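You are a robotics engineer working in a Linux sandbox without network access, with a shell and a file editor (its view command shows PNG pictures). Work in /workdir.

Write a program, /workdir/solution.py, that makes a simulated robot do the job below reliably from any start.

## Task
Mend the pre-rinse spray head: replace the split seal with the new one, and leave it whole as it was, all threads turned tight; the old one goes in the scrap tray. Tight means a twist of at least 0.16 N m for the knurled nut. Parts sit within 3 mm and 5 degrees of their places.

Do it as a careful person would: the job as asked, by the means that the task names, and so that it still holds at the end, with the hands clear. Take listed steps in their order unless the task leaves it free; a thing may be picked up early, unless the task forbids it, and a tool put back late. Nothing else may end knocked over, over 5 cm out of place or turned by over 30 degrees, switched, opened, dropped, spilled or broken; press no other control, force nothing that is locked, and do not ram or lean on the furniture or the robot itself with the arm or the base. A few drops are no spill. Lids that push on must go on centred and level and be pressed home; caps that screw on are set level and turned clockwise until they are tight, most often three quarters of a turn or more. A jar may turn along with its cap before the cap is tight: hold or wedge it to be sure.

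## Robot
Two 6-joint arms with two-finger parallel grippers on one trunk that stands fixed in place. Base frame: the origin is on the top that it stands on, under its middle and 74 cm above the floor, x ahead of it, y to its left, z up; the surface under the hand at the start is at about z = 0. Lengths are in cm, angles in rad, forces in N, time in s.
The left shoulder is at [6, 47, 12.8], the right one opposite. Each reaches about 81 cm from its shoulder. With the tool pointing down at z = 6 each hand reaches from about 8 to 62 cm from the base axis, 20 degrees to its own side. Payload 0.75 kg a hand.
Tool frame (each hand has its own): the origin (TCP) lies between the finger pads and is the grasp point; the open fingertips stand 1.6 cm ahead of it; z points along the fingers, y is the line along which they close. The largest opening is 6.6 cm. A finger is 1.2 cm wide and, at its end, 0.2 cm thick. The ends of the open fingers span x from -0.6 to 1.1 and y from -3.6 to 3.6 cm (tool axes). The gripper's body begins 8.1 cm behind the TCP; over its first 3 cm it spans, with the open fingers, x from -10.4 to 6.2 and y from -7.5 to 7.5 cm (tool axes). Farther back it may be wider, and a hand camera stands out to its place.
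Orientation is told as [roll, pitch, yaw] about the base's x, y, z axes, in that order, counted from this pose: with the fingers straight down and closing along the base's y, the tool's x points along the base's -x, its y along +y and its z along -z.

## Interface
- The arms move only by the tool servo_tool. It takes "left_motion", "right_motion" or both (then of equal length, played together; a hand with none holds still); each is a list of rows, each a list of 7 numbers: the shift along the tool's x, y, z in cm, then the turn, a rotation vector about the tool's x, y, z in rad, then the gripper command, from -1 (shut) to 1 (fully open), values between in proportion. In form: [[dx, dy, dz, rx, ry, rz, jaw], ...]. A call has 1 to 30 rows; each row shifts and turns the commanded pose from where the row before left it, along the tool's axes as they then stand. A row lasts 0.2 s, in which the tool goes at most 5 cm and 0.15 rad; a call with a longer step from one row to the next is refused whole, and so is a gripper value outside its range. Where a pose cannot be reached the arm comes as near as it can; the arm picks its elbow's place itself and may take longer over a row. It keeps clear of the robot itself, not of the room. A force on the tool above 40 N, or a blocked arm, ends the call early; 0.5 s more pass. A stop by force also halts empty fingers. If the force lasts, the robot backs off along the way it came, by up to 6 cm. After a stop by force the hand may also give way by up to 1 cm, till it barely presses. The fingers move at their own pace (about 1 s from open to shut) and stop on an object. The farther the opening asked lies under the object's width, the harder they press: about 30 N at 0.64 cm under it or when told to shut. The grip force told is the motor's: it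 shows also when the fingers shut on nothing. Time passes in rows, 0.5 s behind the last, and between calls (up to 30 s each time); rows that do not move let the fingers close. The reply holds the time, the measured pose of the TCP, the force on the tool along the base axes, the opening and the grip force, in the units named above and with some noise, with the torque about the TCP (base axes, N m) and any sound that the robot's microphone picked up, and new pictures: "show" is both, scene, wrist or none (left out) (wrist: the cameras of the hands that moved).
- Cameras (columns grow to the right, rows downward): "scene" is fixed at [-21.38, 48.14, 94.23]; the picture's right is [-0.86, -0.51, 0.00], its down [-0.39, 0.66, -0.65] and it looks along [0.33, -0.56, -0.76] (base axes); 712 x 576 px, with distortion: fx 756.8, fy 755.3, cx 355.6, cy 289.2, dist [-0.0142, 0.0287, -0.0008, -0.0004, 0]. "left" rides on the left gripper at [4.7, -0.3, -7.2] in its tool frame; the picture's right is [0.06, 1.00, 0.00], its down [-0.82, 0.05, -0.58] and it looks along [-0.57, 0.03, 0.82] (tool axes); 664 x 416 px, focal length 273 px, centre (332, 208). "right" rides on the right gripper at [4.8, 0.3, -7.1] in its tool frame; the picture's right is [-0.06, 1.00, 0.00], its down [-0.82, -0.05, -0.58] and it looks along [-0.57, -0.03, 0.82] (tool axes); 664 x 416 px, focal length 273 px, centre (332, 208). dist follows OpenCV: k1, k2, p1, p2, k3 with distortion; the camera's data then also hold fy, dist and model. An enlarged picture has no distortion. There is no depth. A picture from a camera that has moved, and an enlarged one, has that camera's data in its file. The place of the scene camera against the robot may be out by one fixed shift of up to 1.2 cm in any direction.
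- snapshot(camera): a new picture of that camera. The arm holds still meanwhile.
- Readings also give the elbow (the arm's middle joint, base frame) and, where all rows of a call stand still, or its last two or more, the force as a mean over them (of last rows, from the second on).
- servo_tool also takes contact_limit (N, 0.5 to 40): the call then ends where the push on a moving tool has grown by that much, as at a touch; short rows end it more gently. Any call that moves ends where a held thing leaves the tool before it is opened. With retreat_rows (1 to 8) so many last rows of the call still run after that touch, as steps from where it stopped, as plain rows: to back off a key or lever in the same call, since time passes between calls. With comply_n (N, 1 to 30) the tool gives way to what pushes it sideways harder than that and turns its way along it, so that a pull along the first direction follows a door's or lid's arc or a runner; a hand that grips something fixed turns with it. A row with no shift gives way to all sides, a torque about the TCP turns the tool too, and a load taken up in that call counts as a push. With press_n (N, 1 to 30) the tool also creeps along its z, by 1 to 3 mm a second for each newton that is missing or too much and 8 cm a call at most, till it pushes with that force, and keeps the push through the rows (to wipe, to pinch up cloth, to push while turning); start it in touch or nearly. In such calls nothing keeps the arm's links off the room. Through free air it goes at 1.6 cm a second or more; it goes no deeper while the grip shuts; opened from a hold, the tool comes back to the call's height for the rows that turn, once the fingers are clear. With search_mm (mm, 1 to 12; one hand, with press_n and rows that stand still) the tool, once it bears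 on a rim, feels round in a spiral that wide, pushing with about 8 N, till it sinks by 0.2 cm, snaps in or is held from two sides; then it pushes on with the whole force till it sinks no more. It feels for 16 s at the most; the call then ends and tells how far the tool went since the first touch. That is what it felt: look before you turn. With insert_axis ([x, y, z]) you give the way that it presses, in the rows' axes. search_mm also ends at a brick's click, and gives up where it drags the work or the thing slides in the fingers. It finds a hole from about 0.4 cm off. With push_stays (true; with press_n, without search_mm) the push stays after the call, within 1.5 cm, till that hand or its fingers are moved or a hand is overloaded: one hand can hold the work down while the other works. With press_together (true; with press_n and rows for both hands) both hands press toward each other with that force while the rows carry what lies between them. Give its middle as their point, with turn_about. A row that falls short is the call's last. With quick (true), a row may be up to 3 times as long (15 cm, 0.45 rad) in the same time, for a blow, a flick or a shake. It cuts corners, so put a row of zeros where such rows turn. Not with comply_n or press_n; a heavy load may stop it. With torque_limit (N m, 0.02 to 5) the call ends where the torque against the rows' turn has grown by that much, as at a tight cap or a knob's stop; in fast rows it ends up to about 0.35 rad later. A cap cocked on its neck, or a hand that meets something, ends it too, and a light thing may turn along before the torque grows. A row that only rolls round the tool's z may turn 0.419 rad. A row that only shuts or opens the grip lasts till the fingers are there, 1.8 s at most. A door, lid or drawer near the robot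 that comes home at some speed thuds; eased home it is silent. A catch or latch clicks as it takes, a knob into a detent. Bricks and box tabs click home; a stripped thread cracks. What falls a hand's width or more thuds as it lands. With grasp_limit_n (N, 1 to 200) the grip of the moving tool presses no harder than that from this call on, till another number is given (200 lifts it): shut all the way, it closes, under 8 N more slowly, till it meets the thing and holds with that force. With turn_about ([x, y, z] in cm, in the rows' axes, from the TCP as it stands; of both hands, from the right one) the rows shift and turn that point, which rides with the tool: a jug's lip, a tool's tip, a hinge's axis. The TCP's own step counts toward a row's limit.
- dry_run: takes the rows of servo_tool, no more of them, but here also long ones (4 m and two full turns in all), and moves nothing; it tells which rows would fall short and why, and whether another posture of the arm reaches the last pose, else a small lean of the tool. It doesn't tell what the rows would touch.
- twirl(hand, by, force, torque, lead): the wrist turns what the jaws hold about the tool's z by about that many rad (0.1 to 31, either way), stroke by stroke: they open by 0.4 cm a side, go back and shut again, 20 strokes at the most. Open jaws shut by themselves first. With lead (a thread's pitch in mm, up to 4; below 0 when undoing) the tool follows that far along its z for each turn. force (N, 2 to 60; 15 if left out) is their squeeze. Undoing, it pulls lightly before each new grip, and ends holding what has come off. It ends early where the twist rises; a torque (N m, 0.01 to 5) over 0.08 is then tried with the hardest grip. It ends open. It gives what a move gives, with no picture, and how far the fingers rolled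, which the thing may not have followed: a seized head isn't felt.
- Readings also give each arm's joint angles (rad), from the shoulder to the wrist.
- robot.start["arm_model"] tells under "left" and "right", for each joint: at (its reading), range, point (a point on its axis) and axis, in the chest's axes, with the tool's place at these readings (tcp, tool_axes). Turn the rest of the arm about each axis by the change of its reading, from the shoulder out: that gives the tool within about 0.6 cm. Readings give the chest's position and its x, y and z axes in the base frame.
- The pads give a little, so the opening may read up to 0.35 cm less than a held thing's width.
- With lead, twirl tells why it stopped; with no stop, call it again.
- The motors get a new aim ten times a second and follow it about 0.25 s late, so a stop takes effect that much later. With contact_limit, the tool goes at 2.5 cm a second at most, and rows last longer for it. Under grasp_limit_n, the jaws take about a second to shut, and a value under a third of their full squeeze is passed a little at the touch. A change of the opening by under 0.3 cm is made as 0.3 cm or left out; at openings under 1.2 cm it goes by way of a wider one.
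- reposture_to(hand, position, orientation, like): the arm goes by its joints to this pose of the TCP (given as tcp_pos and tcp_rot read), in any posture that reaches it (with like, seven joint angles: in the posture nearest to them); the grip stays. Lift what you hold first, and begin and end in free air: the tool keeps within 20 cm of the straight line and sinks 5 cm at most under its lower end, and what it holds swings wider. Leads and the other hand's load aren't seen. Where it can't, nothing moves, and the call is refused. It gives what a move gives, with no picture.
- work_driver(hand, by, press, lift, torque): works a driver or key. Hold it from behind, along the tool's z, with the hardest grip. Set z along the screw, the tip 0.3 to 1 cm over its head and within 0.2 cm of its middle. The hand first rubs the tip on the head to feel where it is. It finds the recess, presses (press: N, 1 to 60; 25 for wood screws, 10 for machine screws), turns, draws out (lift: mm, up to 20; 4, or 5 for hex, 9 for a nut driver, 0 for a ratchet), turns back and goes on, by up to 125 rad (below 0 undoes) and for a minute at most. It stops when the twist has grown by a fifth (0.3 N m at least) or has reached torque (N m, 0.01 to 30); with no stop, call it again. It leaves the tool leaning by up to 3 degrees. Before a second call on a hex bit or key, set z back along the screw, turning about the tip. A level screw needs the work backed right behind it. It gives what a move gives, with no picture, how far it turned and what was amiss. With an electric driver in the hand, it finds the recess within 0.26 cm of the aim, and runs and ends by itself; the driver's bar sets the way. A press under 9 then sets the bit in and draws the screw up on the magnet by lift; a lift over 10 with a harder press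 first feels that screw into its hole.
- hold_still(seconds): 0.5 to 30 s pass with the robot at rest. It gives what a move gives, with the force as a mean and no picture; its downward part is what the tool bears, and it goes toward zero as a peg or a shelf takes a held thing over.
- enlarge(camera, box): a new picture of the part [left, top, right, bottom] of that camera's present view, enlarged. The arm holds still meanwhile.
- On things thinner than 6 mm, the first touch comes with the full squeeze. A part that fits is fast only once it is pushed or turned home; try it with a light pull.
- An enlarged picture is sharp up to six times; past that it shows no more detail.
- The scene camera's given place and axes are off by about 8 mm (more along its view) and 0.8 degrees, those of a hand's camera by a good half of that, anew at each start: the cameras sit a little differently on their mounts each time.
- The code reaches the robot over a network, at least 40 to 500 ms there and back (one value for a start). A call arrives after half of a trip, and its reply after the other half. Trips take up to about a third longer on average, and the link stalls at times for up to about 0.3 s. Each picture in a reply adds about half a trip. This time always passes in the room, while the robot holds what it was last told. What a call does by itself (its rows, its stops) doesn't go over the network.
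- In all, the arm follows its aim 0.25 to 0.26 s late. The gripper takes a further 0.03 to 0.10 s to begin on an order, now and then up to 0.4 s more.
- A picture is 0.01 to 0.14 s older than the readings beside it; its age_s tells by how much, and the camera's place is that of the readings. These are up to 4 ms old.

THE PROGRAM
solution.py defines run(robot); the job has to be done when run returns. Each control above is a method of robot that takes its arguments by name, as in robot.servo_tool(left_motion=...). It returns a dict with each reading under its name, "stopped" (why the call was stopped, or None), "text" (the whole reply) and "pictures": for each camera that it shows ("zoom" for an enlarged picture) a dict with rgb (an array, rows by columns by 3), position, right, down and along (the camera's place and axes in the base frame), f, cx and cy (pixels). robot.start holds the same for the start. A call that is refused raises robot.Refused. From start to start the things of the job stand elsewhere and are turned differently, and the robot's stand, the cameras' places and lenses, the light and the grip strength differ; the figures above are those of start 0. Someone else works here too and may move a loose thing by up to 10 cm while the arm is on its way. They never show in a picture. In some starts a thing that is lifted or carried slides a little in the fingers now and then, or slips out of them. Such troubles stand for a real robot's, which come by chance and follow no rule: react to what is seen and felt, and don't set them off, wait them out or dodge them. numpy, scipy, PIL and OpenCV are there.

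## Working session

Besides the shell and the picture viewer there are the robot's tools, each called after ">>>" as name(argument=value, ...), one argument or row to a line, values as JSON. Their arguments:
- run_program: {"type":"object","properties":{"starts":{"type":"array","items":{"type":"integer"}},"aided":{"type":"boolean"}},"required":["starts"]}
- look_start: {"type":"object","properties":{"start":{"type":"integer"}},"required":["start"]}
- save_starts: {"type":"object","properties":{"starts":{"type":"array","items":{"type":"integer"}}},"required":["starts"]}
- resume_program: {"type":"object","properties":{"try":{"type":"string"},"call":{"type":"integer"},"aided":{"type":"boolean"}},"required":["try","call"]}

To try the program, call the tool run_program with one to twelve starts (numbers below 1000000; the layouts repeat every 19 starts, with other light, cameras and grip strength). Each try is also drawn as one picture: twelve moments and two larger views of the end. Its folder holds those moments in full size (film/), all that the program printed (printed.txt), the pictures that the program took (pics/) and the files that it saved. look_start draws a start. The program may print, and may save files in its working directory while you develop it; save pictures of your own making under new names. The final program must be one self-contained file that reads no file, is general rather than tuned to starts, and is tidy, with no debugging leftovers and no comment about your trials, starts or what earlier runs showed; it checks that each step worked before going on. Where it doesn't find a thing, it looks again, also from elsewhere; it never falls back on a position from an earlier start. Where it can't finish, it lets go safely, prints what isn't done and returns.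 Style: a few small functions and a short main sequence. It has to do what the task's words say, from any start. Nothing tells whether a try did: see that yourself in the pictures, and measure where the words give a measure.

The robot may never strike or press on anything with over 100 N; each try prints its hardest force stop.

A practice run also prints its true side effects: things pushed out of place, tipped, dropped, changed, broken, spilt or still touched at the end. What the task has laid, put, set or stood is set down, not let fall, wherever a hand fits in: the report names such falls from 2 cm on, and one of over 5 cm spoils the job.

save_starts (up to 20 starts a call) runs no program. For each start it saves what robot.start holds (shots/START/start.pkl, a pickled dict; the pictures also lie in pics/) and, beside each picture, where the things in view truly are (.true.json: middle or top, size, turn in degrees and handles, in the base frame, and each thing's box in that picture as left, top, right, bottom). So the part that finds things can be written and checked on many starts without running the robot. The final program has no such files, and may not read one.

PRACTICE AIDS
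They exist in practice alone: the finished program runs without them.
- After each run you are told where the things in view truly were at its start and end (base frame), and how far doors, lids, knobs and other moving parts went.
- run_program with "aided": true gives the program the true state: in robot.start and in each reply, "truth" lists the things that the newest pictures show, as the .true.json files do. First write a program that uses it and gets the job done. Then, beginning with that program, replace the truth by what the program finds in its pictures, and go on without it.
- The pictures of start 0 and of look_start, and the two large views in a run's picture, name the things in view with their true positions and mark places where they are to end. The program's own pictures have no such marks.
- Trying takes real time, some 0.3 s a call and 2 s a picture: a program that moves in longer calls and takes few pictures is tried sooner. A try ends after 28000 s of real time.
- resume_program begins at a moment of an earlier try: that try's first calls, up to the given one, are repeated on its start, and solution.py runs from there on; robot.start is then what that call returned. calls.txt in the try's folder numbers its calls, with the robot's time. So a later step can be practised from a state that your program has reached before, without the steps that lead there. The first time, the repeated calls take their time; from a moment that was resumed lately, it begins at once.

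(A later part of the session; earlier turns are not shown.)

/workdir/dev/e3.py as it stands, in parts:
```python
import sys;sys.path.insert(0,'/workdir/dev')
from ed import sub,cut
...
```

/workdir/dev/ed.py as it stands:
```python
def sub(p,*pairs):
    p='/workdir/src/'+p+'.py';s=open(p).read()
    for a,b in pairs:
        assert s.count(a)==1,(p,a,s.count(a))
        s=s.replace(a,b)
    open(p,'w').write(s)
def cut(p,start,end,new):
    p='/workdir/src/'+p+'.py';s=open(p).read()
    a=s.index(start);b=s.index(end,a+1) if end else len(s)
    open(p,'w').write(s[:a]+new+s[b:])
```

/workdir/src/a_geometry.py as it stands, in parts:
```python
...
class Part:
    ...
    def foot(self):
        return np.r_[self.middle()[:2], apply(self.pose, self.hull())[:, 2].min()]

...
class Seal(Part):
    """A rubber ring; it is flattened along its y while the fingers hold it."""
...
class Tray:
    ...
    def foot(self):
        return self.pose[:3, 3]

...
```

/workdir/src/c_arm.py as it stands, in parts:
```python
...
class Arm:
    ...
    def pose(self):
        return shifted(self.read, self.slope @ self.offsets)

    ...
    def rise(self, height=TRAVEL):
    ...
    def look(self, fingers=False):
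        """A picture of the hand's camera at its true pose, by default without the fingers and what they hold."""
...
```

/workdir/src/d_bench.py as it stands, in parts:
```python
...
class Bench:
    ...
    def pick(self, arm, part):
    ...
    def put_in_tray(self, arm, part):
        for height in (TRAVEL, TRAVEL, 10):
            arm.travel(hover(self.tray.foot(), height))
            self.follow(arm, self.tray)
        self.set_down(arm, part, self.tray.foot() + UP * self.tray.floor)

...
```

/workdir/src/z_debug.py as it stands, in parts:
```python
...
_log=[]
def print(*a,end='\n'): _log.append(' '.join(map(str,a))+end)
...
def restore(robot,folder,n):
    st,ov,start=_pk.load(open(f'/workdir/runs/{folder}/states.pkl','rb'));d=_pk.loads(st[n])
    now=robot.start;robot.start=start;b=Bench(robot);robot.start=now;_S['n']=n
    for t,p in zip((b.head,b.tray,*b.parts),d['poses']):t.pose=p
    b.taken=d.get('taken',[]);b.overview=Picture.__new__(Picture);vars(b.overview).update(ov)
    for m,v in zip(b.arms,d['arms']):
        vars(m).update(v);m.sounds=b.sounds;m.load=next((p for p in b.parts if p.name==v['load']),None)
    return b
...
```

```bash
cd /workdir; cat src/d_bench.py
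```

```text
# ---------------------------------------------------------------- the work
class Bench:
    def __init__(self, robot):
        self.robot, self.head, self.tray = robot, Head(), Tray()
        self.sounds = []    # the bumper ring pops as it comes off and snaps as it goes home
        self.arms = [Arm(robot, side, self.sounds) for side in ("left", "right")]
        self.parts = self.nut, self.ring, self.face, self.old, self.new = (
            #    name, colour, radius, bore, height, seat, entry, grip height
            Nut("knurled nut", "brass", 1.27, 0.47, 2.1, 8.9, STUD_TOP, 0.6),
            Bumper("bumper ring", "blue", 2.88, 1.94, 3.36, 6.07, 8.9, 1.45),
            Face("spray face", "dark", 2.33, 0.53, 1.0, 7.9, STUD_TOP, 0.4),
            Seal("split seal", "umber", 1.8, 1.21, 0.9, 7.0, 7.8, 0.4),
            Seal("new seal", "red", 1.8, 1.21, 0.9, 7.0, 7.8, 0.33))
        self.fixed = [(np.eye(4), 0, 0, 4.6, 6), (np.eye(4), 0, 0, 3.5, 99)]
        self.fixed += [(level(arm.shoulder, 0), 0, 0, 11, 99) for arm in self.arms]
        self.overview, self.taken = None, []

    # ------------------------------------------------------------ finding things
    def survey(self):
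        """Find the spray head, the tray and the new seal."""
        for arm in self.arms:
            arm.park()
            if not any(arm.calibrate() or arm.move(shifted(arm.pose, (-3, 0, -2))) for _ in range(3)):
                print(f"The {arm.side} camera's place is taken as given.")
        self.overview = Picture(self.robot.snapshot(camera="scene")["pictures"]["scene"])
        self.search(self.head, lambda view: view.find_head(self.head, self.ring, MIDDLE, 26))
        for arm in sorted(self.arms, key=lambda each: -each.stretch(hover(self.head.pose[:3, 3]))):
            for height in (20, TRAVEL):
                self.over_head(self.use(arm), height)
        for part in (self.nut, self.ring, self.face, self.old):
            part.pose = self.head.pose @ frame(UP * part.seat)
        for thing in (self.tray, self.new):
            self.search(thing, lambda view: self.spot(view, thing, MIDDLE, 34))

    def spot(self, picture, thing, place, half):
        """Find a loose thing near a place, in any way that it can lie. Against other things it may lie tilted."""
        def possible(pose):
            refuted = sum(apart(pose, miss) < 2 for miss in thing.misses) > 2
            return not refuted and (place[2] > 5 or not crowding(pose[None, :3, 3], solid, 0.4))

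        def spread(pose):
            if thing is not self.tray and crowding(level(pose[:3, 3], 0)[None, :3, 3], around, thing.radius):
                return 0.6, 0.25
            return (0.3, 0.015) if pose[2, 2] > 0.9 else (0.05, 0.03)

        loose = [block for part in self.loose(thing) for block in part.blocks()] * (thing is not self.tray)
        solid = self.fixed + self.head.blocks()[1:] + loose
        around = solid + self.head.blocks()[:1] + (self.tray.blocks()[1:] if self.tray.pose is not None else [])
        guesses = picture.guesses(thing, frame(place), half, thing.rests)
        if guesses and thing is self.tray and thing.pose is not None:    # from close by, only part of it shows
            guesses.insert(0, (guesses[0][0], thing.pose))
        return picture.choose(thing, [each for each in guesses if possible(each[1])], spread)

    def search(self, thing, finder):
        """Look for a thing: in the overview if it is new to us, and then through the hands' cameras."""
        def view_from(lookout):
            arm = self.use(self.nearest(lookout))
            arm.travel(arm.toward(lookout))
            return arm.look()

        last = level(MIDDLE, 0) if thing.pose is None else thing.pose
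        lookouts = [hover((x, y), 22, yaw) for x in (16, 27) for y in (-24, -8, 8, 24) for yaw in (-1.2, 0, 1.2)]
        lookouts.sort(key=lambda pose: apart(pose @ frame((-5, 0, 0)), last))
        for lookout in [None] * (thing.pose is None) + lookouts:
            pose = finder(self.overview if lookout is None else view_from(lookout))
            if pose is not None and self.nearest(pose).stretch(hover(pose[:3, 3])) < REACH + 5:
                thing.pose = pose
                return
        if thing.misses:
            thing.misses = []
            raise Retry(f"the {thing.name} may be at a place that was ruled out")
        raise GiveUp(f"the {thing.name} is nowhere to be seen")

    def register(self, arm):
        """Measure the hand's true pose against the vice; gives the picture."""
        picture, head = arm.look(), self.head
        seen, match = picture.fit(head.outline, head.pose, (0.5, 0.5, 0.02, 0.04))
        if match < 0.75:
            guesses = [head.pose] + [pose for _, pose in picture.guesses(head, head.pose, 7)[:2]]
            fits = [picture.fit(head.outline, guess, (2, 2, 0.06, 0.06), WIDE) for guess in guesses]
            seen, match = max([(seen, match)] + fits, key=lambda each: each[1])
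        if match < 0.5:
            raise Retry("the vice isn't plain to see")
        arm.correct(head.pose @ inv(seen))
        picture.pose = arm.pose @ arm.mount
        return picture

    def over_head(self, arm, height=TRAVEL):
        """Look down on the head; from higher up the hand leans, to have the vice well inside the picture."""
        arm.travel(arm.toward(self.head.pose @ hover((PAD, 0), height, lean=0.05 * max(height - TRAVEL, 0))))
        return self.register(arm)

    def at_head(self, opening):
        """Bring the nearer hand close over the head."""
        arm = self.use(self.nearest(self.head.pose))
        arm.rise()
        arm.open_to(opening)
        self.over_head(arm)
        self.over_head(arm, 14)
        return arm

    def sight(self, arm, thing, half):
        """Measure a loose thing near its last place; tells if it is there."""
        seen = self.spot(arm.look(), thing, thing.foot() * (1, 1, thing.foot()[2] > 0.4), half)
        if seen is None:
            thing.misses, thing.tries = thing.misses + [thing.pose], thing.tries + [(thing.pose, arm.pose)]
        else:
            thing.pose = seen
        return seen is not None

    def follow(self, arm, thing):
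        """Measure a thing on the bench; if it has gone, search for it."""
        if not self.sight(arm, thing, 13):
            self.search(thing, lambda view: self.spot(view, thing, thing.foot() * (1, 1, 0), 22))
            raise Retry(f"the {thing.name} wasn't where it was last seen")

    def see_fitted(self, picture, part):
        """Measure a part on the head; tells if it is there. The split seal doesn't show there and is felt for."""
        seat = self.head.pose @ frame(UP * (part.seat + part.play / 2))
        seen = seat if part is self.old else picture.find(part, seat, 0.4, 0.3, 0.03)
        if seen is None:
            seen = self.spot(picture, part, self.head.pose[:3, 3] + UP * 9.2, 2.5)
        if seen is not None:
            part.pose = seen
        return seen is not None

    def find(self, arm, part):
        """Go and look at a part where it was last, or where it will have fallen; if it isn't there, search."""
        arm.rise()
        arm.open_to(part.opening)
        if part.pose[2, 3] > 5 and apart(part.pose, self.head.pose) < 9:
            self.over_head(arm)
            if any(self.see_fitted(self.over_head(arm, height), part) for height in (14, 17, 21)):
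                return
        if part.foot()[2] > 1.5:
            part.pose = level(part.middle(), 0)
        arm.travel(backed(part.grasp(*self.best_grasp(arm, part)), TRAVEL))
        self.follow(arm, part)
        if self.where(part) is self.tray:
            self.follow(arm, self.tray)

    # ------------------------------------------------------------ planning
    def nearest(self, pose):
        return min(self.arms, key=lambda arm: norm(pose[:3, 3] - arm.shoulder))

    def use(self, arm):
        """Clear the bench for one arm."""
        for other in self.arms:
            if other is not arm and apart(other.pose, other.rest) > 3:
                other.park()
        return arm

    def best_arm(self, part, goal):
        """The arm that reaches the part, and if can be its goal too, with the least stretch."""
        def cost(arm):
            here, there = (arm.stretch(hover(thing.pose[:3, 3])) for thing in (part, goal or part))
            return max(here - REACH, 0), max(here, there)
        return min(self.arms, key=cost)

    def loose(self, without):
        return [part for part in self.parts if part is not without and part.pose is not None and part.pose[2, 3] < 5]

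    def blocks(self, without):
        things = [self.head, self.tray] + self.loose(without)
        return self.fixed + [block for thing in things for block in thing.blocks()]

    def fitted(self, part):
        return apart(part.pose, self.head.pose) < 1 and part.pose[2, 3] > 5 and tilt_of(part.pose) < 0.5

    def where(self, part):
        """The head or the tray if the part is in its place there, None if it lies on the bench, else the part."""
        x, y, _ = np.abs(apply(inv(self.tray.pose), part.middle()))
        if part.pose[2, 3] < 5:
            return self.tray if x < 6 and y < 4.5 else None
        miss = gap(self.head.pose @ frame(UP * part.seat), part.pose)
        seated = norm(miss[:2]) < 0.27 and miss[2] < 0.3 + part.play and tilt_of(part.pose) < 0.08
        return self.head if seated else part

    def best_grasp(self, arm, part):
        """Choose how to hold a part; gives the hand's yaw and lean. A crowded rubber ring is taken by its wall."""
        if self.fitted(part):
            part.hold(0)
            return heading(self.head.pose), 0.0
        yaws = (heading(part.pose) + np.arange(12) * np.pi / 12 + np.pi / 2) % np.pi - np.pi / 2
        choices, costs = [(yaw, lean) for yaw in yaws for lean in np.linspace(-LEAN, LEAN, 9)], {}
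        for side in (0, -1, 1) if part.soft and abs(part.pose[2, 2]) > 0.6 else (0,):
            part.hold(side)
            costs[side] = self.grasp_costs(arm, part, choices) + abs(side) * (-1.5 if self.where(part) is self.tray else 1.5)
        side = min(costs, key=lambda each: costs[each].min())
        part.hold(side)
        return choices[costs[side].argmin()]

    def grasp_costs(self, arm, part, choices):
        """Low for a grasp that keeps the hand and its view clear of other things and does most to right a tumbled part."""
        poses = [part.grasp(*choice) for choice in choices]
        held, blocks = [inv(pose) @ part.pose for pose in poses], self.blocks(part)
        view = np.vstack([np.linspace((PAD, -part.aside, 0), arm.mount[:3, 3] - UP * back, 16) for back in (0, TRAVEL)])
        lean, across = np.abs([(slant(each), each[1, 2]) for each in held]).T
        cost = sum(weight * crowding(np.array([apply(pose, shape) for pose in poses]), blocks, 1.5)
                   for weight, shape in ((1, hand_points(part.opening)), (0.3, view)))
        cost += 1.2 * lean + 3 * np.maximum(lean - LEAN, 0) + (2 if part.aside else 8) * across + 0.15 * np.abs(choices)[:, 0]
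        for place, tool in part.tries:
            cost += [(apart(place, part.pose) < 2) * max(1 - norm(gap(pose, tool)[3:]), 0) for pose in poses]
        return cost + [100 * (not (arm.reaches(pose) and arm.reaches(shifted(pose, UP * (TRAVEL - pose[2, 3]))))) for pose in poses]

    def free_place(self, arm, arms):
        """A bare place near the head that these arms reach, and a yaw with room for the hand now and at the next grasp."""
        lean, choices = np.clip(slant(arm.held), -LEAN, LEAN), []
        leans = (lean, -lean * (abs(slant(arm.held)) > 1.5 * LEAN))
        places = square(self.head.pose[:3, 3], 27, 1.5).reshape(-1, 3)
        places = np.array([place for place in places if place[0] > 3 and all(each.reaches(hover(place), 2) for each in arms)])
        way = places - self.head.pose[:3, 3]
        cost = 0.05 * (norm(way, axis=1) + np.abs(places[:, 0] - MIDDLE[0]) + 4 * np.maximum(way[:, 0] - 8, 0))
        cost -= 1.5 * self.overview.bare(places[:, None] + square((3, 0, 0), 6, 2).reshape(-1, 3), MIDDLE).mean(axis=1)
        for yaw in (0, -0.7, 0.7, -1.4, 1.4) if abs(lean) > ASKEW else (0,):
            tools = [hover((0, 0), 1 + TIP, yaw, each) @ frame((-PAD, 0, 0)) for each in leans]
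            shape = np.vstack([apply(tool, hand_points(6.6)) for tool in tools] + [arm.load.hull(), UP])
            missed = [sum(not arm.reaches(shifted(tool, place + UP * z)) for tool in tools for z in (0, TRAVEL - 1 - TIP))
                      for place in places]
            total = cost + crowding(places[:, None] + shape, self.blocks(arm.load) + self.taken, 2.5) + 20 * np.array(missed)
            choices.append((total.min(), places[total.argmin()], yaw))
        return min(choices, key=lambda each: each[0])[1:]

    # ------------------------------------------------------------ moving parts
    def bring(self, part, goal=None):
        """Put a part on the head, in the tray or, with no goal, on the bench, and see that it is there."""
        for _ in range(10):
            arm = self.use(next((arm for arm in self.arms if arm.load), self.best_arm(part, goal)))
            if not arm.load:
                self.find(arm, part)
                if self.where(part) is goal and (goal is self.head or not part.fallen):    # what fell is set down properly
                    return
                if self.best_arm(part, goal) is not arm:
                    continue
                part.fallen &= goal is None
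                self.pick(arm, part)
            if goal is None or not arm.reaches(hover(goal.pose[:3, 3])):
                self.lay_down(arm, part, self.arms if goal else [arm])
            elif goal is self.tray:
                self.put_in_tray(arm, part)
            elif abs(slant(arm.held)) > ASKEW or part.aside:
                self.lay_down(arm, part, [arm])
            else:
                self.fit_on(arm, part)
        raise GiveUp(f"the {part.name} won't stay in its place")

    def pick(self, arm, part):
        fitted, choice = self.fitted(part), self.best_grasp(arm, part)
        part.tries.append((part.pose, part.grasp(*choice)))
        arm.open_to(part.opening)
        if self.where(part) is self.head:
            part.pose = self.head.pose @ frame(UP * (part.pose[2, 3] if part.play else part.seat))
        clear, planned = UP * (part.top() + TIP + 0.6 - part.grasp(*choice)[2, 3]), self.grasp_costs(arm, part, [choice])
        for above in (clear,) if fitted else (clear + UP * 3, clear):
            arm.travel(shifted(part.grasp(*choice), above))
            arm.settle(shifted(part.grasp(*choice), above), 0.15, 0.3)
            if fitted:
                self.register(arm)
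            elif not self.sight(arm, part, 2):
                raise Retry(f"the {part.name} is no longer under the hand")
            elif self.grasp_costs(arm, part, [choice]) > planned + 4 and len(part.tries) < 4:
                raise Retry(f"the {part.name} doesn't lie as it seemed to")
        grasp = part.grasp(*choice)
        arm.settle(shifted(grasp, clear), height=0.3)
        if arm.creep(grasp, step=0.35):
            arm.move(shifted(arm.pose, UP * 0.2), wrist=False)
        elif arm.pose[2, 3] < grasp[2, 3] - 0.1:
            arm.move(grasp, wrist=False)
        try:
            arm.take(part, fitted)
        except Retry:
            part.misses.append(part.pose)
            if part is self.old and part.moved:
                part.pose = level(part.middle(), 0)
            raise
        self.lift(arm, part, fitted)

    def lift(self, arm, part, fitted):
        if not fitted:
            arm.move(arm.pose @ frame(-UP * 2.5), pace=1.2)
            arm.rise()
        elif arm.creep(shifted(arm.pose, UP * (STUD_TOP + 0.8 - part.pose[2, 3])), step=0.6):
            arm.open_to(part.opening)
            if part is self.nut:
                self.unscrew(4)
            raise Retry(f"the {part.name} is stuck on the stud")

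    def set_down(self, arm, part, place, yaw=0.0):
        """Lower the part till it rests on a place, and let go."""
        target = arm.laying_at(place, yaw)
        arm.travel(shifted(target, UP * 3))
        arm.settle(shifted(target, UP * 1.2), 0.3, 0.3, 0.03)
        arm.creep(target, beyond=0.15)
        self.release(arm, part)

    def release(self, arm, part):
        """Ease off, so that no fingertip drags as it opens, let go and draw the fingers clear."""
        around = arm.pose
        arm.move(shifted(around, UP * 0.12), wrist=False)
        arm.open_to(part.opening)
        arm.move(shifted(around, UP * (part.top() + TIP + 1 - around[2, 3])), wrist=False, pace=1)

    def lay_down(self, arm, part, arms):
        place, yaw = self.free_place(arm, arms)
        self.taken.append((level(place, 0), 0, 0, 2, 1))    # not to be chosen again, unless all goes well
        arm.travel(hover(place, yaw=yaw))
        picture, points = arm.look(), square(place, part.radius + 1, 0.5)
        if (picture.bare(points, place) | (picture.read(picture.free, picture.project(points), 0) == 0)).mean() < 0.93:
            raise Retry(f"the place for the {part.name} isn't free")
        self.set_down(arm, part, place, yaw)
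        self.taken.pop()

    def put_in_tray(self, arm, part):
        for height in (TRAVEL, TRAVEL, 10):
            arm.travel(hover(self.tray.foot(), height))
            self.follow(arm, self.tray)
        self.set_down(arm, part, self.tray.foot() + UP * self.tray.floor)

    def fit_on(self, arm, part):
        """Line the part up with the stud, lower it to its seat and let go. Where it catches, feel for the way."""
        def at(height):
            return arm.carrying_to(self.head.pose @ frame(UP * height))

        def lower(start, end, **options):
            arm.look()
            arm.settle(at(start), 0.05, 0.3)
            return arm.creep(at(end), **options)

        def caught():
            return arm.pose[2, 3] - at(part.seat + part.play)[2, 3] > 0.35

        arm.travel(self.head.pose @ hover((PAD, 0)))
        arm.look()
        if abs(slant(arm.held)) > ASKEW:
            raise Retry(f"the {part.name} sits askew in the fingers")
        arm.settle(at(STUD_TOP + 0.8), 0.15, 0.3)
        if part.entry == STUD_TOP or not lower(STUD_TOP + 0.6, part.entry + 0.8):
            lower(part.entry + 0.6, part.seat + part.play, beyond=0.6)
        for width in (3, 5):
            if caught():
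                arm.press(8, search_mm=width)
        if caught():
            arm.move(at(STUD_TOP + 1), wrist=False, pace=0.6)
            raise Retry(f"the {part.name} caught above its seat")
        self.release(arm, part)

    def press_ring(self):
        """Press on the bumper ring's rim with the fingertips till it snaps home."""
        ring = self.ring
        self.bring(ring, self.head)
        arm, rim = self.at_head(ring.radius + ring.bore - 0.3), hover((PAD, 0), ring.seat + ring.height + TIP)
        for above in (1.0, 0.5):
            arm.settle(shifted(self.head.pose @ rim, UP * above), 0.06, 0.15)
        for force in (6, 14, 22, 27, 30):
            if not self.snapped():
                arm.press(force)
        arm.send([0, 0, 5, 0, 0, 0], pace=1)
        if not self.snapped():
            raise Retry("the ring didn't snap home")

    def snapped(self):
        return self.sounds[-1:] == ["snap"]

    # ------------------------------------------------------------ the nut
    def take_nut(self, arm, yaw):
        """Grip the nut's drum with the hand turned to this yaw; tells how far the nut stands above its seat."""
        nut = self.nut
        arm.open_to(nut.opening)
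        arm.roll(heading(inv(self.head.pose) @ arm.pose) - yaw + 1e-6, pace=0.4)
        if not self.see_fitted(self.register(arm), nut):
            raise Retry("the nut isn't to be seen on the stud")
        target = self.head.pose @ hover((0, 0), nut.pose[2, 3] + nut.collar + TIP + 0.2, yaw) @ frame((-0.1, 0, 0))
        arm.settle(target, 0.08, 0.2, 0.04, 6)
        arm.shut_on(nut, nut.least)
        return nut.pose[2, 3] - nut.seat

    def unscrew(self, strokes=16):
        """Turn the nut out of its thread; lifting it shows whether that was enough."""
        arm = self.at_head(self.nut.opening)
        for _ in range(strokes):
            self.take_nut(arm, -STROKE / 2)
            arm.roll(-STROKE)
        arm.open_to(self.nut.opening)
        arm.roll(STROKE / 2)

    def tighten(self):
        """Run the nut down in long strokes till it meets the face, then turn it on till it is tight."""
        self.bring(self.nut, self.head)
        arm, friction = self.at_head(self.nut.opening), []
        for _ in range(30):
            rise = self.take_nut(arm, STROKE / 2)
            if arm.roll(STROKE, torque_limit=0.12) > STROKE - 0.2 or rise > 0.25:
                friction.append(arm.twist())
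            elif self.snug(arm, TWIST + np.clip(np.median(friction or [0.1]), 0.03, 0.2)):
                return arm.open_to(self.nut.opening)
        raise GiveUp("the nut doesn't come tight")

    def snug(self, arm, needed):
        """Turn the nut on in small steps; tells if two readings running showed the twist that is needed."""
        self.take_nut(arm, STROKE / 4)
        twists = [0.0]
        while len(twists) < 25 and min(twists[-2:]) < needed:
            arm.roll(0.06)
            twists.append(arm.twist())
        return min(twists[-2:]) >= needed

    # ------------------------------------------------------------ finishing
    def check(self):
        """See that the split seal still lies in the tray and that the head is whole."""
        self.bring(self.old, self.tray)
        picture = self.register(self.at_head(6.6))
        for part in (self.ring, self.nut):
            if not self.see_fitted(picture, part) or part.pose[2, 3] > part.seat + 0.3:
                raise Retry(f"the {part.name} doesn't show in its place")
        if not self.snapped():
            self.press_ring()

    def clear(self):
        """Lay down whatever is still held and take the hands away."""
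        for arm in self.arms:
            for step in ([lambda: arm.load and self.lay_down(arm, arm.load, [arm]), arm.park]):
                with suppress(GiveUp, self.robot.Refused):
                    persist(step)


def persist(step, *things):
    """Take a step, and begin it afresh where it goes amiss."""
    for _ in range(12):
        try:
            return step(*things)
        except Retry as trouble:
            print(f"Again, since {trouble}.")
    raise GiveUp("the same step went amiss again and again")


def run(robot):
    bench = Bench(robot)
    steps = [("find the things", bench.survey), ("undo the nut", bench.unscrew)]
    steps += [(f"take off the {part.name}", bench.bring, part) for part in (bench.nut, bench.ring, bench.face)]
    steps += [("scrap the split seal", bench.bring, bench.old, bench.tray)]
    steps += [(f"fit the {part.name}", bench.bring, part, bench.head) for part in (bench.new, bench.face)]
    steps += [("fit the bumper ring", bench.press_ring), ("fit and tighten the nut", bench.tighten),
              ("check the work", bench.check)]
    try:
        while steps:
            persist(*steps[0][1:])
            steps.pop(0)
        print("The spray head is mended.")
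    except (GiveUp, robot.Refused) as trouble:
        print(f"Stopped, since {trouble}. Not done: {', '.join(step[0] for step in steps)}.")
    bench.clear()
```

```bash
cd /workdir; cat src/z_debug.py; cat dev/sum.py; cat dev/t_117.py; cat dev/q1.py; ls dev runs | head -120
```

```text
# ======== debug harness (not part of the final program)
np.set_printoptions(precision=2,suppress=True,linewidth=200)
def _deg(v): return np.r_[v[:3],np.degrees(v[3:])].round(2)
_S={'n':0}
def _truth(arm,part):
    for t in arm.reply.get('truth') or []:
        if t['name']==part.name: return t
def _wrap(cls,name,after):
    f=getattr(cls,name)
    def g(self,*a,**k):
        r=f(self,*a,**k);after(self,r,*a,**k);return r
    setattr(cls,name,g)
def _pre(cls,name,before):
    f=getattr(cls,name)
    def g(self,*a,**k):
        before(self,*a,**k);return f(self,*a,**k)
    setattr(cls,name,g)
def _tr(arm,part):
    t=_truth(arm,part)
    return '' if not t else f" true {t.get('centre')} tilt {t.get('tilt')}"
_fit=Picture.fit
def _fit2(self,*a,**k):
    r=_fit(self,*a,**k);_S['m']=max(r[1],_S['m']) if _S.get('in') else r[1];return r
Picture.fit=_fit2
_pre(Picture,'choose',lambda *a,**k:_S.update({'m':0,'in':1}))
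_wrap(Picture,'choose',lambda *a,**k:_S.update({'in':0}))
def _T(): return f"[{_S['n']} {_S['t']:.0f}s]"
_wrap(Arm,'calibrate',lambda s,r:print(' calib',s.side,round(_S['m'],2),s.mount[:3,3]))
_pre(Bench,'register',lambda *a:_S.update(ms=[]))
_wrap(Picture,'fit',lambda s,r,*a,**k:_S.setdefault('ms',[]).append(r[1]) if getattr(a[0],'__self__',None).__class__ is Head else None)
_wrap(Bench,'register',lambda s,r,a:_S.get('quiet') or print('   reg',round(max(_S['ms']),2),'err',_deg(a.slope@a.offsets),'z',a.pose[2,3].round(1)))
_wrap(Bench,'sight',lambda s,r,a,t,h:print('   sight',t.name,r,round(_S['m'],2),t.foot(),'tilt',np.degrees(tilt_of(t.pose)).round(1),np.degrees(heading(t.pose)).round(),'z',a.pose[2,3].round(1),_tr(a,t)))
_wrap(Bench,'see_fitted',lambda s,r,p,t:_S.get('quiet') or print('   fitted',t.name,r,round(_S['m'],2),_deg(gap(s.head.pose@frame(UP*t.seat),t.pose))))
def _ml(a,r,p):
    print('   held',a.load.name,round(_S['m'],2),a.held[:3,3],np.degrees(a.held[:2,2]),'w',a.width,'bel',apply(a.pose@a.held,UP*a.load.height/2),_tr(a,a.load))
_wrap(Arm,'measure_load',_ml)
_wrap(Arm,'creep',lambda a,r,t,**k:print('   creep',r,_deg(gap(t,a.pose))[:3],'F',a.reply[a.side+'_force']))
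_wrap(Arm,'shut_on',lambda a,r,p,l:_S.get('quiet') or print('   shut',a.width,a.reply[a.side+'_grasp_force']))
_wrap(Bench,'survey',lambda s,r:print('survey',_T(),s.head.pose[:2,3],np.degrees(heading(s.head.pose)).round(1),'tray',s.tray.pose[:2,3],'seal',s.new.pose[:2,3]))
_wrap(Bench,'best_grasp',lambda s,r,a,p:(np.abs(r).max()>0.1 or p.aside) and print('   grasp',np.round(r,2),p.aside))
_wrap(Bench,'free_place',lambda s,r,p,a:print('   place',*r))
for _n in('pick','lay_down','put_in_tray','fit_on','find'):
    _pre(Bench,_n,lambda s,a,p,*x,_n=_n:print(' ',_n,a.side,p.name,_T()))
_pre(Bench,'take_nut',lambda s,*a:_S.update(quiet=1))
def _tn(s,r,a,y):
    _S['quiet']=0;t=_truth(a,s.nut);print(f'({r:.2f}',end=') ')
_wrap(Bench,'take_nut',_tn)
_wrap(Arm,'twist',lambda a,r:(_S.update(tw=r),print(f'{r:.2f}',end=' ')))
_wrap(Arm,'press',lambda a,r,f,**k:print('   press',f,k,a.pose[:3,3],a.reply[a.side+'_force'],a.reply['stopped']))
_wrap(Bench,'tighten',lambda s,r:print('\n tight',round(_S['tw'],2),_T()))
import builtins as _b, atexit
_log=[]
def print(*a,end='\n'): _log.append(' '.join(map(str,a))+end)
_run=run
def run(robot):
    try: _run(robot)
    finally:
        txt=''.join(_log);open('log.txt','w').write(txt)
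        keep=[l[:80] for l in re.sub('(Again|Stopped), s','\n\\1, s',txt).split('\n') if l.startswith(('The ','Again','Stopped'))]
        _b.print('\n'.join([k for i,k in enumerate(keep) if k not in keep[:i]][-6:]))
import pickle as _pk
class _Proxy:
    def __init__(s,r): s._r=r;s.start=r.start;s.Refused=r.Refused
    def __getattr__(s,k):
        f=getattr(s._r,k)
        def g(**a):
            _S['n']+=1;r=f(**a);_S['t']=r.get('clock',0);_S['truth']=r.get('truth')
            for sd in('left','right'):
                if sd+'_motion' in a:
                    m=np.array(a[sd+'_motion']);_H.append(f"     {_T()} {sd} {len(m)} rows {m[:,:6].sum(0)} jaw {m[-1,6]:.2f} -> {r[sd+'_tcp_pos']} F {r[sd+'_force']} w {r[sd+'_grip_width']} {(r['stopped'] or '')[:70]}")
            if r.get('stopped') and not {'torque_limit','search_mm'}&a.keys(): print('\n'.join(['   STOP']+_H[-5:]))
            snd=[r['heard']] if 'heard' in r else [l for l in r['text'].split('\n') if 'heard' in l.lower()]
            if snd: print('   SOUND',_T(),snd)
            return r
        return g
_states={};_H=[]
def _dump(b,*a):
    _states[_S['n']]=_pk.dumps(dict(poses=[t.pose for t in (b.head,b.tray,*b.parts)],taken=b.taken,
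      arms=[{k:(v.name if k=='load' and v else {x:y for x,y in v.items() if x!='pictures'} if k=='reply' else v) for k,v in vars(m).items() if k!='robot'} for m in b.arms]))
    _S['ov']=vars(b.overview)
for _n in('pick','lay_down','put_in_tray','fit_on','find','unscrew','tighten'): _pre(Bench,_n,_dump)
def restore(robot,folder,n):
    st,ov,start=_pk.load(open(f'/workdir/runs/{folder}/states.pkl','rb'));d=_pk.loads(st[n])
    now=robot.start;robot.start=start;b=Bench(robot);robot.start=now;_S['n']=n
    for t,p in zip((b.head,b.tray,*b.parts),d['poses']):t.pose=p
    b.taken=d.get('taken',[]);b.overview=Picture.__new__(Picture);vars(b.overview).update(ov)
    for m,v in zip(b.arms,d['arms']):
        vars(m).update(v);m.sounds=b.sounds;m.load=next((p for p in b.parts if p.name==v['load']),None)
    return b
_run2=run
def run(robot):
    global _run
    robot=_Proxy(robot);_S['t']=0
    if 'trial' in globals():
        try: trial(robot)
        finally: _b.print(''.join(_log))
        return
    try: _run2(robot)
    finally: _pk.dump((_states,_S.get('ov'),dict(robot.start)),open('states.pkl','wb'))

import zlib as _z
_finds=[];_init=Picture.__init__
def _init2(p,d): _init(p,d);p._raw=list(d['position']);p._truth=_S.get('truth')
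Picture.__init__=_init2
_pre(Picture,'guesses',lambda p,thing,around,half,*a,**k:_S.update(args=(around,half,bool(a))))
def _keep(p,r,thing,guesses,spread):
    _finds.append(dict(n=_S['n'],name=thing.name,raw=getattr(p,'_raw',None),pose=p.pose,free=_z.compress(p.free.tobytes()),args=_S['args'],
        spread=[spread(g) for _,g in guesses[:1]],
        squash=getattr(thing,'squash',1),result=r,truth=[t for t in getattr(p,'_truth',None) or [] if t['name']==thing.name]))
_wrap(Picture,'choose',_keep)
_run3=run
def run(robot):
    try: _run3(robot)
    finally: _pk.dump(_finds,open('finds.pkl','wb'))
import sys,glob,re
for d in sorted(glob.glob(f'/workdir/runs/{sys.argv[1]}_*'),key=lambda d:int(d.split('start')[1])):
    t=open(d+'/log.txt').read()
    ev=[re.sub(r'\(the readings.*|stopped in row \d+ \(\w+ hand\): |Again, since |the force on the tool passed its limit ','',l[l.find('Again'):])[:48] for l in t.split('\n') if 'Again' in l]
    tw=re.findall(r'tight ([\d.]+) \[(\d+) (\d+)s',t)
    print(d.split('/')[-1],'OK' if 'is mended' in t else 'FAIL '+str(re.findall('Stopped, since ([^.]*)',t)),tw,'search',t.count('search_mm'),len(ev),list(dict.fromkeys(ev))[:6])

def trial(robot):
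    b=restore(robot,'053_start117',341)
    b.old.fallen=b.old.moved=True
    persist(b.bring,b.old,None)
    persist(b.bring,b.old,b.tray)
    b.arms[0].park()
    _log[:]=[l for l in _log if 'held' not in l and 'sight' not in l]
import glob,re,collections,numpy as np
C=collections.Counter();N=collections.Counter();rows=[]
for d in sorted(glob.glob('/workdir/runs/04[2-8]_*')+glob.glob('/workdir/runs/05[1-3]_*')):
    try: t=open(d+'/log.txt').read()
    except: continue
    if 'INJECT' in t: continue
    for m in re.finditer(r'  pick \w+ ([a-z ]+) \[(.*?)(?=  pick |\Z)',t,re.S):
        name,body=m.groups()
        if 'shut' not in body: continue
        fitted='sight' not in body.split('shut')[0]
        slip='slipped' in body
        N[name,fitted]+=1;C[name,fitted]+=slip
        if name=='split seal' and fitted:
            z=re.search(r'creep (\w+) \[ *(\S+) +(\S+) +(\S+) *\]',body);h=re.search(r'held split seal (\S+) \[ *(\S+) +(\S+) +(\S+) *\].*?bel \[ *\S+ +\S+ +(\S+) *\](?: +true \[\S+ \S+ (\S+)\])?',body)
            w=re.search(r'shut (\S+)',body)
            rows.append((d.split('/')[-1],z[1],float(z[4]),float(w[1]),h and float(h[4]),h and h[6] and round(float(h[6])-float(h[5]),2),'SLIP' if slip else 'stuck' if 'stuck' in body else ''))
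for k in sorted(N): print(k,C[k],N[k])
for r in rows:
    if r[-1]: print(r)
for grp in (('042','043'),('046','047','048','051','052','053')):
    H=np.array([r[4] for r in rows if r[4] and r[0][:3] in grp]);print(grp,len(H),np.percentile(H,[0,10,50,90,100]),np.mean([r[5] for r in rows if r[5] and r[0][:3] in grp]),np.percentile([r[2] for r in rows if r[0][:3] in grp],[0,10,50,90,100]),sum(r[1]=='True' for r in rows if r[0][:3] in grp))
dev:
b1.py
b2.py
b3.py
c1.py
core.py
e1.py
e2.py
e3.py
ed.py
edit1.py
f1.py
f10.py
f11.py
f2.py
f3.py
f4.py
f5.py
f6.py
f7.py
f8.py
f9.py
faces.pkl
fit0.py
g1.py
g2.py
geo.py
h1.py
handeye.pkl
inj.py
k1.py
lag.py
lib0.py
m1.py
mk
n1.py
n2.py
n3.py
n4.py
off.py
plot.py
pr
q1.py
r1.pkl
r1.py
r2.py
s1.py
s2.py
s3.py
s4.py
sheet.py
sheet0.png
sheet1.png
sheet2.png
sheet3.png
shots.py
sum.py
t.png
t1.png
t_112.py
t_117.py
t_43.py
t_82.py
t_87.py
tile.py
tr
util.py
v1.py
v2.py
x1.py

runs:
002_start1
003_start2
004_start18
005_start18
006_start1
006_start14
006_start18
006_start8
007_start12
008_start14
009_start14
009_start8
010_start14
010_start18
011_start18
012_start18
013_start18
014_start18
015_start18
016_start18
017_start18
017_start7
018_start7
019_start7
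020_start18
020_start7
021_start18
021_start7
022_start7
023_start18
023_start7
024_start18
024_start7
025_start7
026_start7
027_start7
028_start18
028_start7
029_start18
030_start0
030_start1
030_start2
030_start3
030_start4
030_start5
031_start2
032_start10
032_start11
```

```bash
cd /workdir; diff <(cat src_053/a_geometry.py src_053/b_pictures.py src_053/c_arm.py src_053/d_bench.py) <(cat src/a_geometry.py src/b_pictures.py src/c_arm.py src/d_bench.py)
```

```text
177,178c177,180
<     half = np.vstack([finger_points(width), patch(8.5, -3.7, 3.7, 0, 7.6), patch(8.3, 4, 6.2, 0, 1.6),
<                       patch(10, -10.4, -3.7, 0, 2.5), patch(15, -5, 5, 0, 5, 2.5), patch(21, -5, 5, 0, 5, 2.5)])
---
>     """The fingers, the way that they sweep as they shut, the gripper's body, the camera and the wrist."""
>     half = np.vstack([finger_points(width), patch(0.5, PAD, PAD, 0, width / 2, 0.4), patch(8.5, -3.7, 3.7, 0, 7.6),
>                       patch(8.3, 4, 6.2, 0, 1.6), patch(10, -10.4, -3.7, 0, 2.5),
>                       patch(15, -5, 5, 0, 5, 2.5), patch(21, -5, 5, 0, 5, 2.5)])
209,210c211
<         self.opening = min(2 * radius + 1.6, 6.6)
<         self.least = 0.7 * radius if self.soft else 2 * radius - 0.5    # narrowest opening that can hold it
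---
>         self.hold(0)
215a217,222
>     def hold(self, side):
>         """Have the fingers take it across its middle (0), or by its wall on one side (-1 or 1)."""
>         width = self.radius - self.bore if side else 2 * self.radius
>         self.aside, self.opening = side * (self.radius + self.bore) / 2, min(width + 1.6, 6.6)
>         self.least, self.most = 0.35 * width if self.soft else width - 0.5, width + (0.2 if side else 0.3)    # opening that holds it
> 
234,236c241,245
<         """The tool's pose that has the fingertips on both sides of the part."""
<         z = max(self.middle()[2] + self.grip - self.waist * self.height, self.foot()[2] + 0.33)
<         return hover(self.middle(), z, yaw, lean) @ frame((0.6 * np.sin(lean) - PAD, 0, -TIP))
---
>         """The tool's pose that has the fingertips on both sides of the part, or of its wall."""
>         across = np.cross(self.pose[:3, 2], (np.cos(yaw), np.sin(yaw), 0)) * np.sign(self.pose[2, 2])
>         point = self.middle() + self.aside * across / (norm(across) + 1e-9)
>         z = max(point[2] + self.grip - self.waist * self.height, self.foot()[2] + 0.33)
>         return hover(point, z, yaw, lean) @ frame((0.6 * np.sin(lean) - PAD, 0, -TIP))
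250a260
>     tumbles = [(0.6, yaw) for yaw in np.arange(8) * np.pi / 4]
653c663
<         if not least < (width := self.width) < 2 * part.radius + 0.3:
---
>         if not least < (width := self.width) < part.most:
686c696
<         middle = apply(inv(self.pose), part.middle()) * (1, 0, 1)
---
>         middle = apply(inv(self.pose), part.middle()) * (1, 0, 1) - (0, part.aside, 0)
702c712,713
<         self.load.squash = min(self.width / (2 * self.load.radius) + 0.015, 1) if self.load.soft else 1
---
>         if self.load.soft and not self.load.aside:
>             self.load.squash = min(self.width / (2 * self.load.radius) + 0.015, 1)
889c900
<         """The yaw and lean that keep the hand and its view clear of other things and do most to right a tumbled part."""
---
>         """Choose how to hold a part; gives the hand's yaw and lean. A crowded rubber ring is taken by its wall."""
890a902
>             part.hold(0)
893c905,914
<         choices = [(yaw, lean) for yaw in yaws for lean in np.linspace(-LEAN, LEAN, 9)]
---
>         choices, costs = [(yaw, lean) for yaw in yaws for lean in np.linspace(-LEAN, LEAN, 9)], {}
>         for side in (0, -1, 1) if part.soft and abs(part.pose[2, 2]) > 0.6 else (0,):
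>             part.hold(side)
>             costs[side] = self.grasp_costs(arm, part, choices) + abs(side) * (-1.5 if self.where(part) is self.tray else 1.5)
>         side = min(costs, key=lambda each: costs[each].min())
>         part.hold(side)
>         return choices[costs[side].argmin()]
> 
>     def grasp_costs(self, arm, part, choices):
>         """Low for a grasp that keeps the hand and its view clear of other things and does most to right a tumbled part."""
896c917
<         view = np.vstack([np.linspace((PAD, 0, 0), arm.mount[:3, 3] - UP * back, 16) for back in (0, TRAVEL)])
---
>         view = np.vstack([np.linspace((PAD, -part.aside, 0), arm.mount[:3, 3] - UP * back, 16) for back in (0, TRAVEL)])
900c921
<         cost += 1.2 * lean + 3 * np.maximum(lean - LEAN, 0) + 8 * across + 0.15 * np.abs(choices)[:, 0]
---
>         cost += 1.2 * lean + 3 * np.maximum(lean - LEAN, 0) + (2 if part.aside else 8) * across + 0.15 * np.abs(choices)[:, 0]
903,904c924
<         cost += [100 * (not (arm.reaches(pose) and arm.reaches(shifted(pose, UP * (TRAVEL - pose[2, 3]))))) for pose in poses]
<         return choices[cost.argmin()]
---
>         return cost + [100 * (not (arm.reaches(pose) and arm.reaches(shifted(pose, UP * (TRAVEL - pose[2, 3]))))) for pose in poses]
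941c961
<             elif abs(slant(arm.held)) > ASKEW:
---
>             elif abs(slant(arm.held)) > ASKEW or part.aside:
949a970
>         arm.open_to(part.opening)
952c973
<         clear = UP * (part.top() + TIP + 0.6 - part.grasp(*choice)[2, 3])
---
>         clear, planned = UP * (part.top() + TIP + 0.6 - part.grasp(*choice)[2, 3]), self.grasp_costs(arm, part, [choice])
959a981,982
>             elif self.grasp_costs(arm, part, [choice]) > planned + 4 and len(part.tries) < 4:
>                 raise Retry(f"the {part.name} doesn't lie as it seemed to")
```

```bash
cd /workdir; rm -rf src_058; cp -r src src_058; cp src_053/*.py src/; python3 - <<'E'
import sys;sys.path.insert(0,'/workdir/dev')
from ed import *
sub('a_geometry',
 ("self.foot()[2] + 0.33)","self.foot()[2] + min(self.grip, 0.33))"))
sub('d_bench',
 ('Seal("split seal", "umber", 1.8, 1.21, 0.9, 7.0, 7.8, 0.4)','Seal("split seal", "umber", 1.8, 1.21, 0.9, 7.0, 7.8, 0.1)'),
 ("(goal is self.head or not part.fallen):    # what fell is set down properly","(goal or not part.fallen):    # what fell on the bench is laid down anew"),
 ("                part.fallen &= goal is None\n",""))
E
for s in 112 117 123; do echo == $s; grep -n -A14 "pick .* split seal" runs/053_start$s/log.txt | head -24 | cut -c1-170; done; ls -d runs/*start76
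```

```text
== 112
66:  pick left split seal [269 372s]
67-   reg 0.93 err [-2.02  0.24 -0.24 -0.48 -1.8  -0.63] z 9.9
68-   creep False [ 0.04  0.02 -0.15] F [-2.4, 10.3, -0.6]
69-   shut 3.49 32.6
70-   creep False [-0.01  0.02 -0.07] F [1.3, -5.5, -2.7]
71-  put_in_tray left split seal [284 387s]
72-   STOP
73-     [282 385s] left 1 rows [ 0.12 -0.03 -0.6   0.01 -0.    0.  ] jaw -1.00 -> [12.91, 7.36, 12.15] F [2.8, -14.1, 1.1] w 3.2 
74-     [283 386s] left 1 rows [ 0.03 -0.06 -0.6   0.01 -0.    0.  ] jaw -1.00 -> [12.79, 7.39, 12.62] F [2.0, -6.4, -3.1] w 1.71 
75-     [284 387s] left 1 rows [-0.24 -0.16 -0.64  0.02 -0.   -0.01] jaw -1.00 -> [12.89, 7.36, 13.12] F [1.3, -5.5, -2.7] w 1.73 
76-     [285 388s] left 2 rows [ 0.09 -0.28 -3.09  0.    0.    0.  ] jaw -1.00 -> [12.92, 7.41, 15.96] F [0.0, 1.3, -7.6] w 1.69 
77-     [286 391s] left 7 rows [ 0.91 19.01 -1.24 -0.07  0.    0.01] jaw -1.00 -> [11.62, 26.06, 17.37] F [0.6, -1.5, 0.6] w 0.0 stopped in row 7 (left hand): the held th
78-   SOUND [286 391s] ['thud']
79-Again, since the split seal slipped out of the fingers.
80-  find left split seal [287 392s]
--
84:  pick left split seal [292 398s]
85-   grasp [ 0.01 -0.17]
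86-   sight split seal False 0.41 [12.68 20.96  0.15] tilt 12.6 0.0 z 6.8 
87-Again, since the split seal is no longer under the hand.
88-  find left split seal [296 404s]
89-   grasp [ 1.06 -0.17]
90-   sight split seal False 0.45 [12.68 20.96  0.15] tilt 12.6 0.0 z 16.0 
91-Again, since the split seal wasn't where it was last seen.
== 117
61:  pick left split seal [282 345s]
62-   reg 0.92 err [ 1.31  0.52 -0.28  1.32 -2.41 -0.1 ] z 10.4
63-   creep False [ 0.   -0.09  0.01] F [-4.0, 17.2, -3.4]
64-   shut 3.48 32.6
65-   STOP
66-     [302 362s] left 1 rows [-0.01 -0.07 -0.6   0.01 -0.    0.  ] jaw -1.00 -> [17.64, -3.24, 10.87] F [2.8, -6.8, -3.2] w 3.48 
67-     [303 363s] left 1 rows [ 0.09  0.13 -0.43  0.   -0.    0.  ] jaw -1.00 -> [17.59, -3.22, 11.47] F [3.3, -12.1, -1.5] w 3.48 
68-     [304 364s] left 1 rows [ 0.01 -0.04 -0.6   0.01 -0.    0.  ] jaw -1.00 -> [17.49, -3.21, 11.87] F [0.2, -0.7, -6.4] w 3.48 
69-     [305 364s] left 1 rows [-0.09 -0.05 -0.6   0.01 -0.   -0.  ] jaw -1.00 -> [17.48, -3.29, 12.57] F [3.7, -13.8, -0.4] w 1.8 
70-     [306 365s] left 1 rows [-0.09  0.08 -0.55  0.01 -0.   -0.  ] jaw -1.00 -> [17.55, -3.31, 12.96] F [1.9, -10.8, 3.8] w 0.0 stopped in row 1 (left hand): the held t
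71-Again, since the split seal slipped out of the fingers.
72-  find left split seal [307 367s]
73-   reg 0.94 err [ 1.28  0.51 -0.26  1.35 -2.47  0.35] z 16.0
74-   reg 0.93 err [ 1.27  0.48 -0.26  1.36 -2.54  0.16] z 13.5
75-   fitted split seal True 0.93 [0. 0. 0. 0. 0. 0.]
76:  pick left split seal [315 375s]
77-   reg 0.9 err [ 1.32  0.49 -0.27  1.41 -2.36 -0.16] z 10.3
78-   creep False [ 0.03  0.09 -0.31] F [0.5, 5.9, 1.8]
79-   shut 3.43 33.4
80-   creep False [-0.04  0.02  0.  ] F [2.3, -11.2, -1.9]
81-  put_in_tray left split seal [338 394s]
82-   STOP
83-     [336 393s] left 1 rows [ 0.03  0.08 -0.58  0.01 -0.    0.  ] jaw -1.00 -> [17.54, -3.19, 12.18] F [1.4, -7.7, -3.8] w 3.43 
84-     [337 394s] left 1 rows [ 0.    0.01 -0.6   0.01 -0.   -0.  ] jaw -1.00 -> [17.52, -3.12, 12.96] F [4.0, -15.8, 0.6] w 1.7 
== 123
62:  pick left split seal [268 374s]
63-   reg 0.91 err [-1.79  0.55  0.14  0.95 -1.21  2.81] z 10.0
64-   creep False [-0.08 -0.05  0.08] F [-3.2, 7.3, 1.4]
65-   shut 3.47 32.7
66-   STOP
67-     [284 390s] left 1 rows [ 0.03 -0.05 -0.6   0.01 -0.    0.  ] jaw -1.00 -> [27.68, -3.11, 10.14] F [5.1, -8.6, -3.8] w 3.47 
68-     [285 391s] left 1 rows [-0.07  0.04 -0.59  0.01 -0.   -0.  ] jaw -1.00 -> [27.71, -3.14, 10.82] F [7.8, -17.5, 0.1] w 3.47 
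69-     [286 392s] left 1 rows [ 0.    0.02 -0.6   0.01 -0.   -0.  ] jaw -1.00 -> [27.7, -3.18, 11.6] F [8.3, -19.7, 0.5] w 3.47 
70-     [287 393s] left 1 rows [-0.02  0.06 -0.61  0.01 -0.   -0.  ] jaw -1.00 -> [27.68, -3.13, 12.21] F [7.2, -17.4, 0.8] w 1.92 
71-     [288 394s] left 1 rows [-0.04  0.   -0.6   0.01 -0.   -0.  ] jaw -1.00 -> [27.67, -3.0, 12.2] F [3.9, -6.6, 3.3] w 0.0 stopped in row 1 (left hand): the held thin
72-Again, since the split seal slipped out of the fingers.
73-  find left split seal [289 396s]
74-   reg 0.96 err [-1.81  0.61  0.14  0.82 -1.21  3.25] z 16.2
75-   reg 0.96 err [-1.8   0.56  0.14  0.89 -1.33  3.17] z 13.8
76-   fitted split seal True 0.96 [0. 0. 0. 0. 0. 0.]
77:  pick left split seal [296 404s]
78-   reg 0.89 err [-1.77  0.51  0.13  1.03 -1.25  2.86] z 10.1
79-   creep False [ 0.04 -0.01  0.06] F [-9.6, 19.7, -3.2]
80-   shut 3.44 33.5
81-   creep False [0.02 0.07 0.18] F [1.1, -0.9, -5.4]
82-  put_in_tray left split seal [320 428s]
83-   held split seal 0.84 [0.32 0.01 2.42] [ 2.31 -1.88] w 1.71 bel [15.87 12.44 14.26] 
84-   sight scrap tray True 1.0 [16.52 12.31 -0.19] tilt 0.2 -53.0 z 16.2 
85-   held split seal 0.88 [0.3  0.02 2.46] [ 2.7  -2.27] w 1.71 bel [15.85 12.5  14.18] 
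runs/047_start76
```

```bash
cd /workdir; cat > dev/t_g.py <<'E'

def trial(robot):
    b=restore(robot,FOLDER,CALL)
    a=b.arms[0] if b.arms[0].pose[2,3]<20 else b.arms[1]
    try:
        b.pick(a,b.old)
        a.look();a.rise();a.look()
        b.put_in_tray(a,b.old)
    except Retry as e: print('RETRY',e)
    _log[:]=[l for l in _log if 'sight' not in l]
E
cat > dev/tg <<'E'
#!/bin/bash
cd /workdir; sed "s/FOLDER/'$1'/;s/CALL/$2/" dev/t_g.py > /tmp/t_g.py; dev/mk /tmp/t_g.py
E
chmod +x dev/tg; dev/tg 053_start112 269; grep -n -A12 "pick .* split seal" runs/047_start76/log.txt | head -14 | cut -c1-150
```

```text
1273 solution.py
62:  pick right split seal [250 416s]
63-   reg 0.87 err [ 1.09  0.2   0.08 -1.56 -0.31 -2.88] z 10.0
64-   creep False [-0.01 -0.09 -0.16] F [-3.3, -11.3, -2.4]
65-   shut 3.47 33.0
66-   STOP
67-     [264 434s] right 1 rows [-0.02  0.07 -0.6  -0.01 -0.01 -0.  ] jaw -1.00 -> [17.51, -7.57, 10.21] F [3.3, 9.9, -1.7] w 3.47 
68-     [265 436s] right 1 rows [ 0.01  0.06 -0.6  -0.01 -0.01 -0.  ] jaw -1.00 -> [17.47, -7.5, 10.84] F [3.9, 9.0, -2.3] w 3.47 
69-     [266 437s] right 1 rows [-0.06 -0.02 -0.6  -0.01 -0.01  0.  ] jaw -1.00 -> [17.44, -7.47, 11.48] F [4.7, 12.3, -1.3] w 3.47 
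70-     [267 438s] right 1 rows [-0.06 -0.03 -0.61 -0.01 -0.    0.  ] jaw -1.00 -> [17.56, -7.52, 12.13] F [2.7, 12.2, -0.1] w 2.27 
71-     [268 440s] right 1 rows [ 0.09  0.06 -0.6  -0.01 -0.   -0.  ] jaw -1.00 -> [17.56, -7.57, 12.77] F [0.2, -3.0, -2.3] w 0.0 stopped in row 1 (r
72-Again, since the split seal slipped out of the fingers.
73-  find right split seal [269 442s]
74-   reg 0.9 err [ 1.09  0.21  0.06 -1.54 -0.37 -2.9 ] z 16.4
--
```

>>> resume_program(
  try="053_start112",
  call=269,
  aided=true,
)

```text
start 112: the program ran to its end; ended at 393 s after 17 calls; force stops 0; side effects: none; picture: runs/059_start112/film.png
truly, at the start (base frame, cm): new seal middle [7.6, -13.5, 0.5], turned 163.0 degrees; spray face middle [12.5, 7.0, 8.4], turned -90.0 degrees; bumper ring middle [12.5, 7.0, 7.7], turned -90.0 degrees; knurled nut middle [12.5, 7.0, 9.9], turned -90.0 degrees; spray scrap top [11.9, 25.7, 0.4], turned -106.0 degrees; leaflet middle [44.4, 13.4, 13.3], turned -104.0 degrees; scrap tray middle [11.9, 25.7, 1.3], turned -106.0 degrees; tap spares box middle [51.5, -39.0, 5.0], turned -95.0 degrees
truly, at the end (base frame, cm): new seal middle [7.6, -13.5, 0.5], turned 163.0 degrees; spray face middle [23.7, 34.3, 0.5], turned -90.0 degrees; bumper ring middle [22.0, -3.4, 1.7], turned -90.0 degrees; split seal middle [12.5, 6.9, 7.5], turned -91.0 degrees; spray scrap top [11.9, 25.7, 0.4], turned -106.0 degrees; scrap tray middle [11.9, 25.7, 1.3], turned -106.0 degrees; leaflet middle [44.4, 13.4, 13.3], turned -104.0 degrees; tap spares box middle [51.5, -39.0, 5.0], turned -95.0 degrees
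  pick left split seal [269 0s]
   reg 0.91 err [-2.04  0.29 -0.23 -0.61 -1.69 -0.58] z 9.9
   creep False [ 0.03 -0.07 -0.02] F [-2.8, 13.7, -2.2]
RETRY the fingers shut to 4.1 cm, not on the split seal
```

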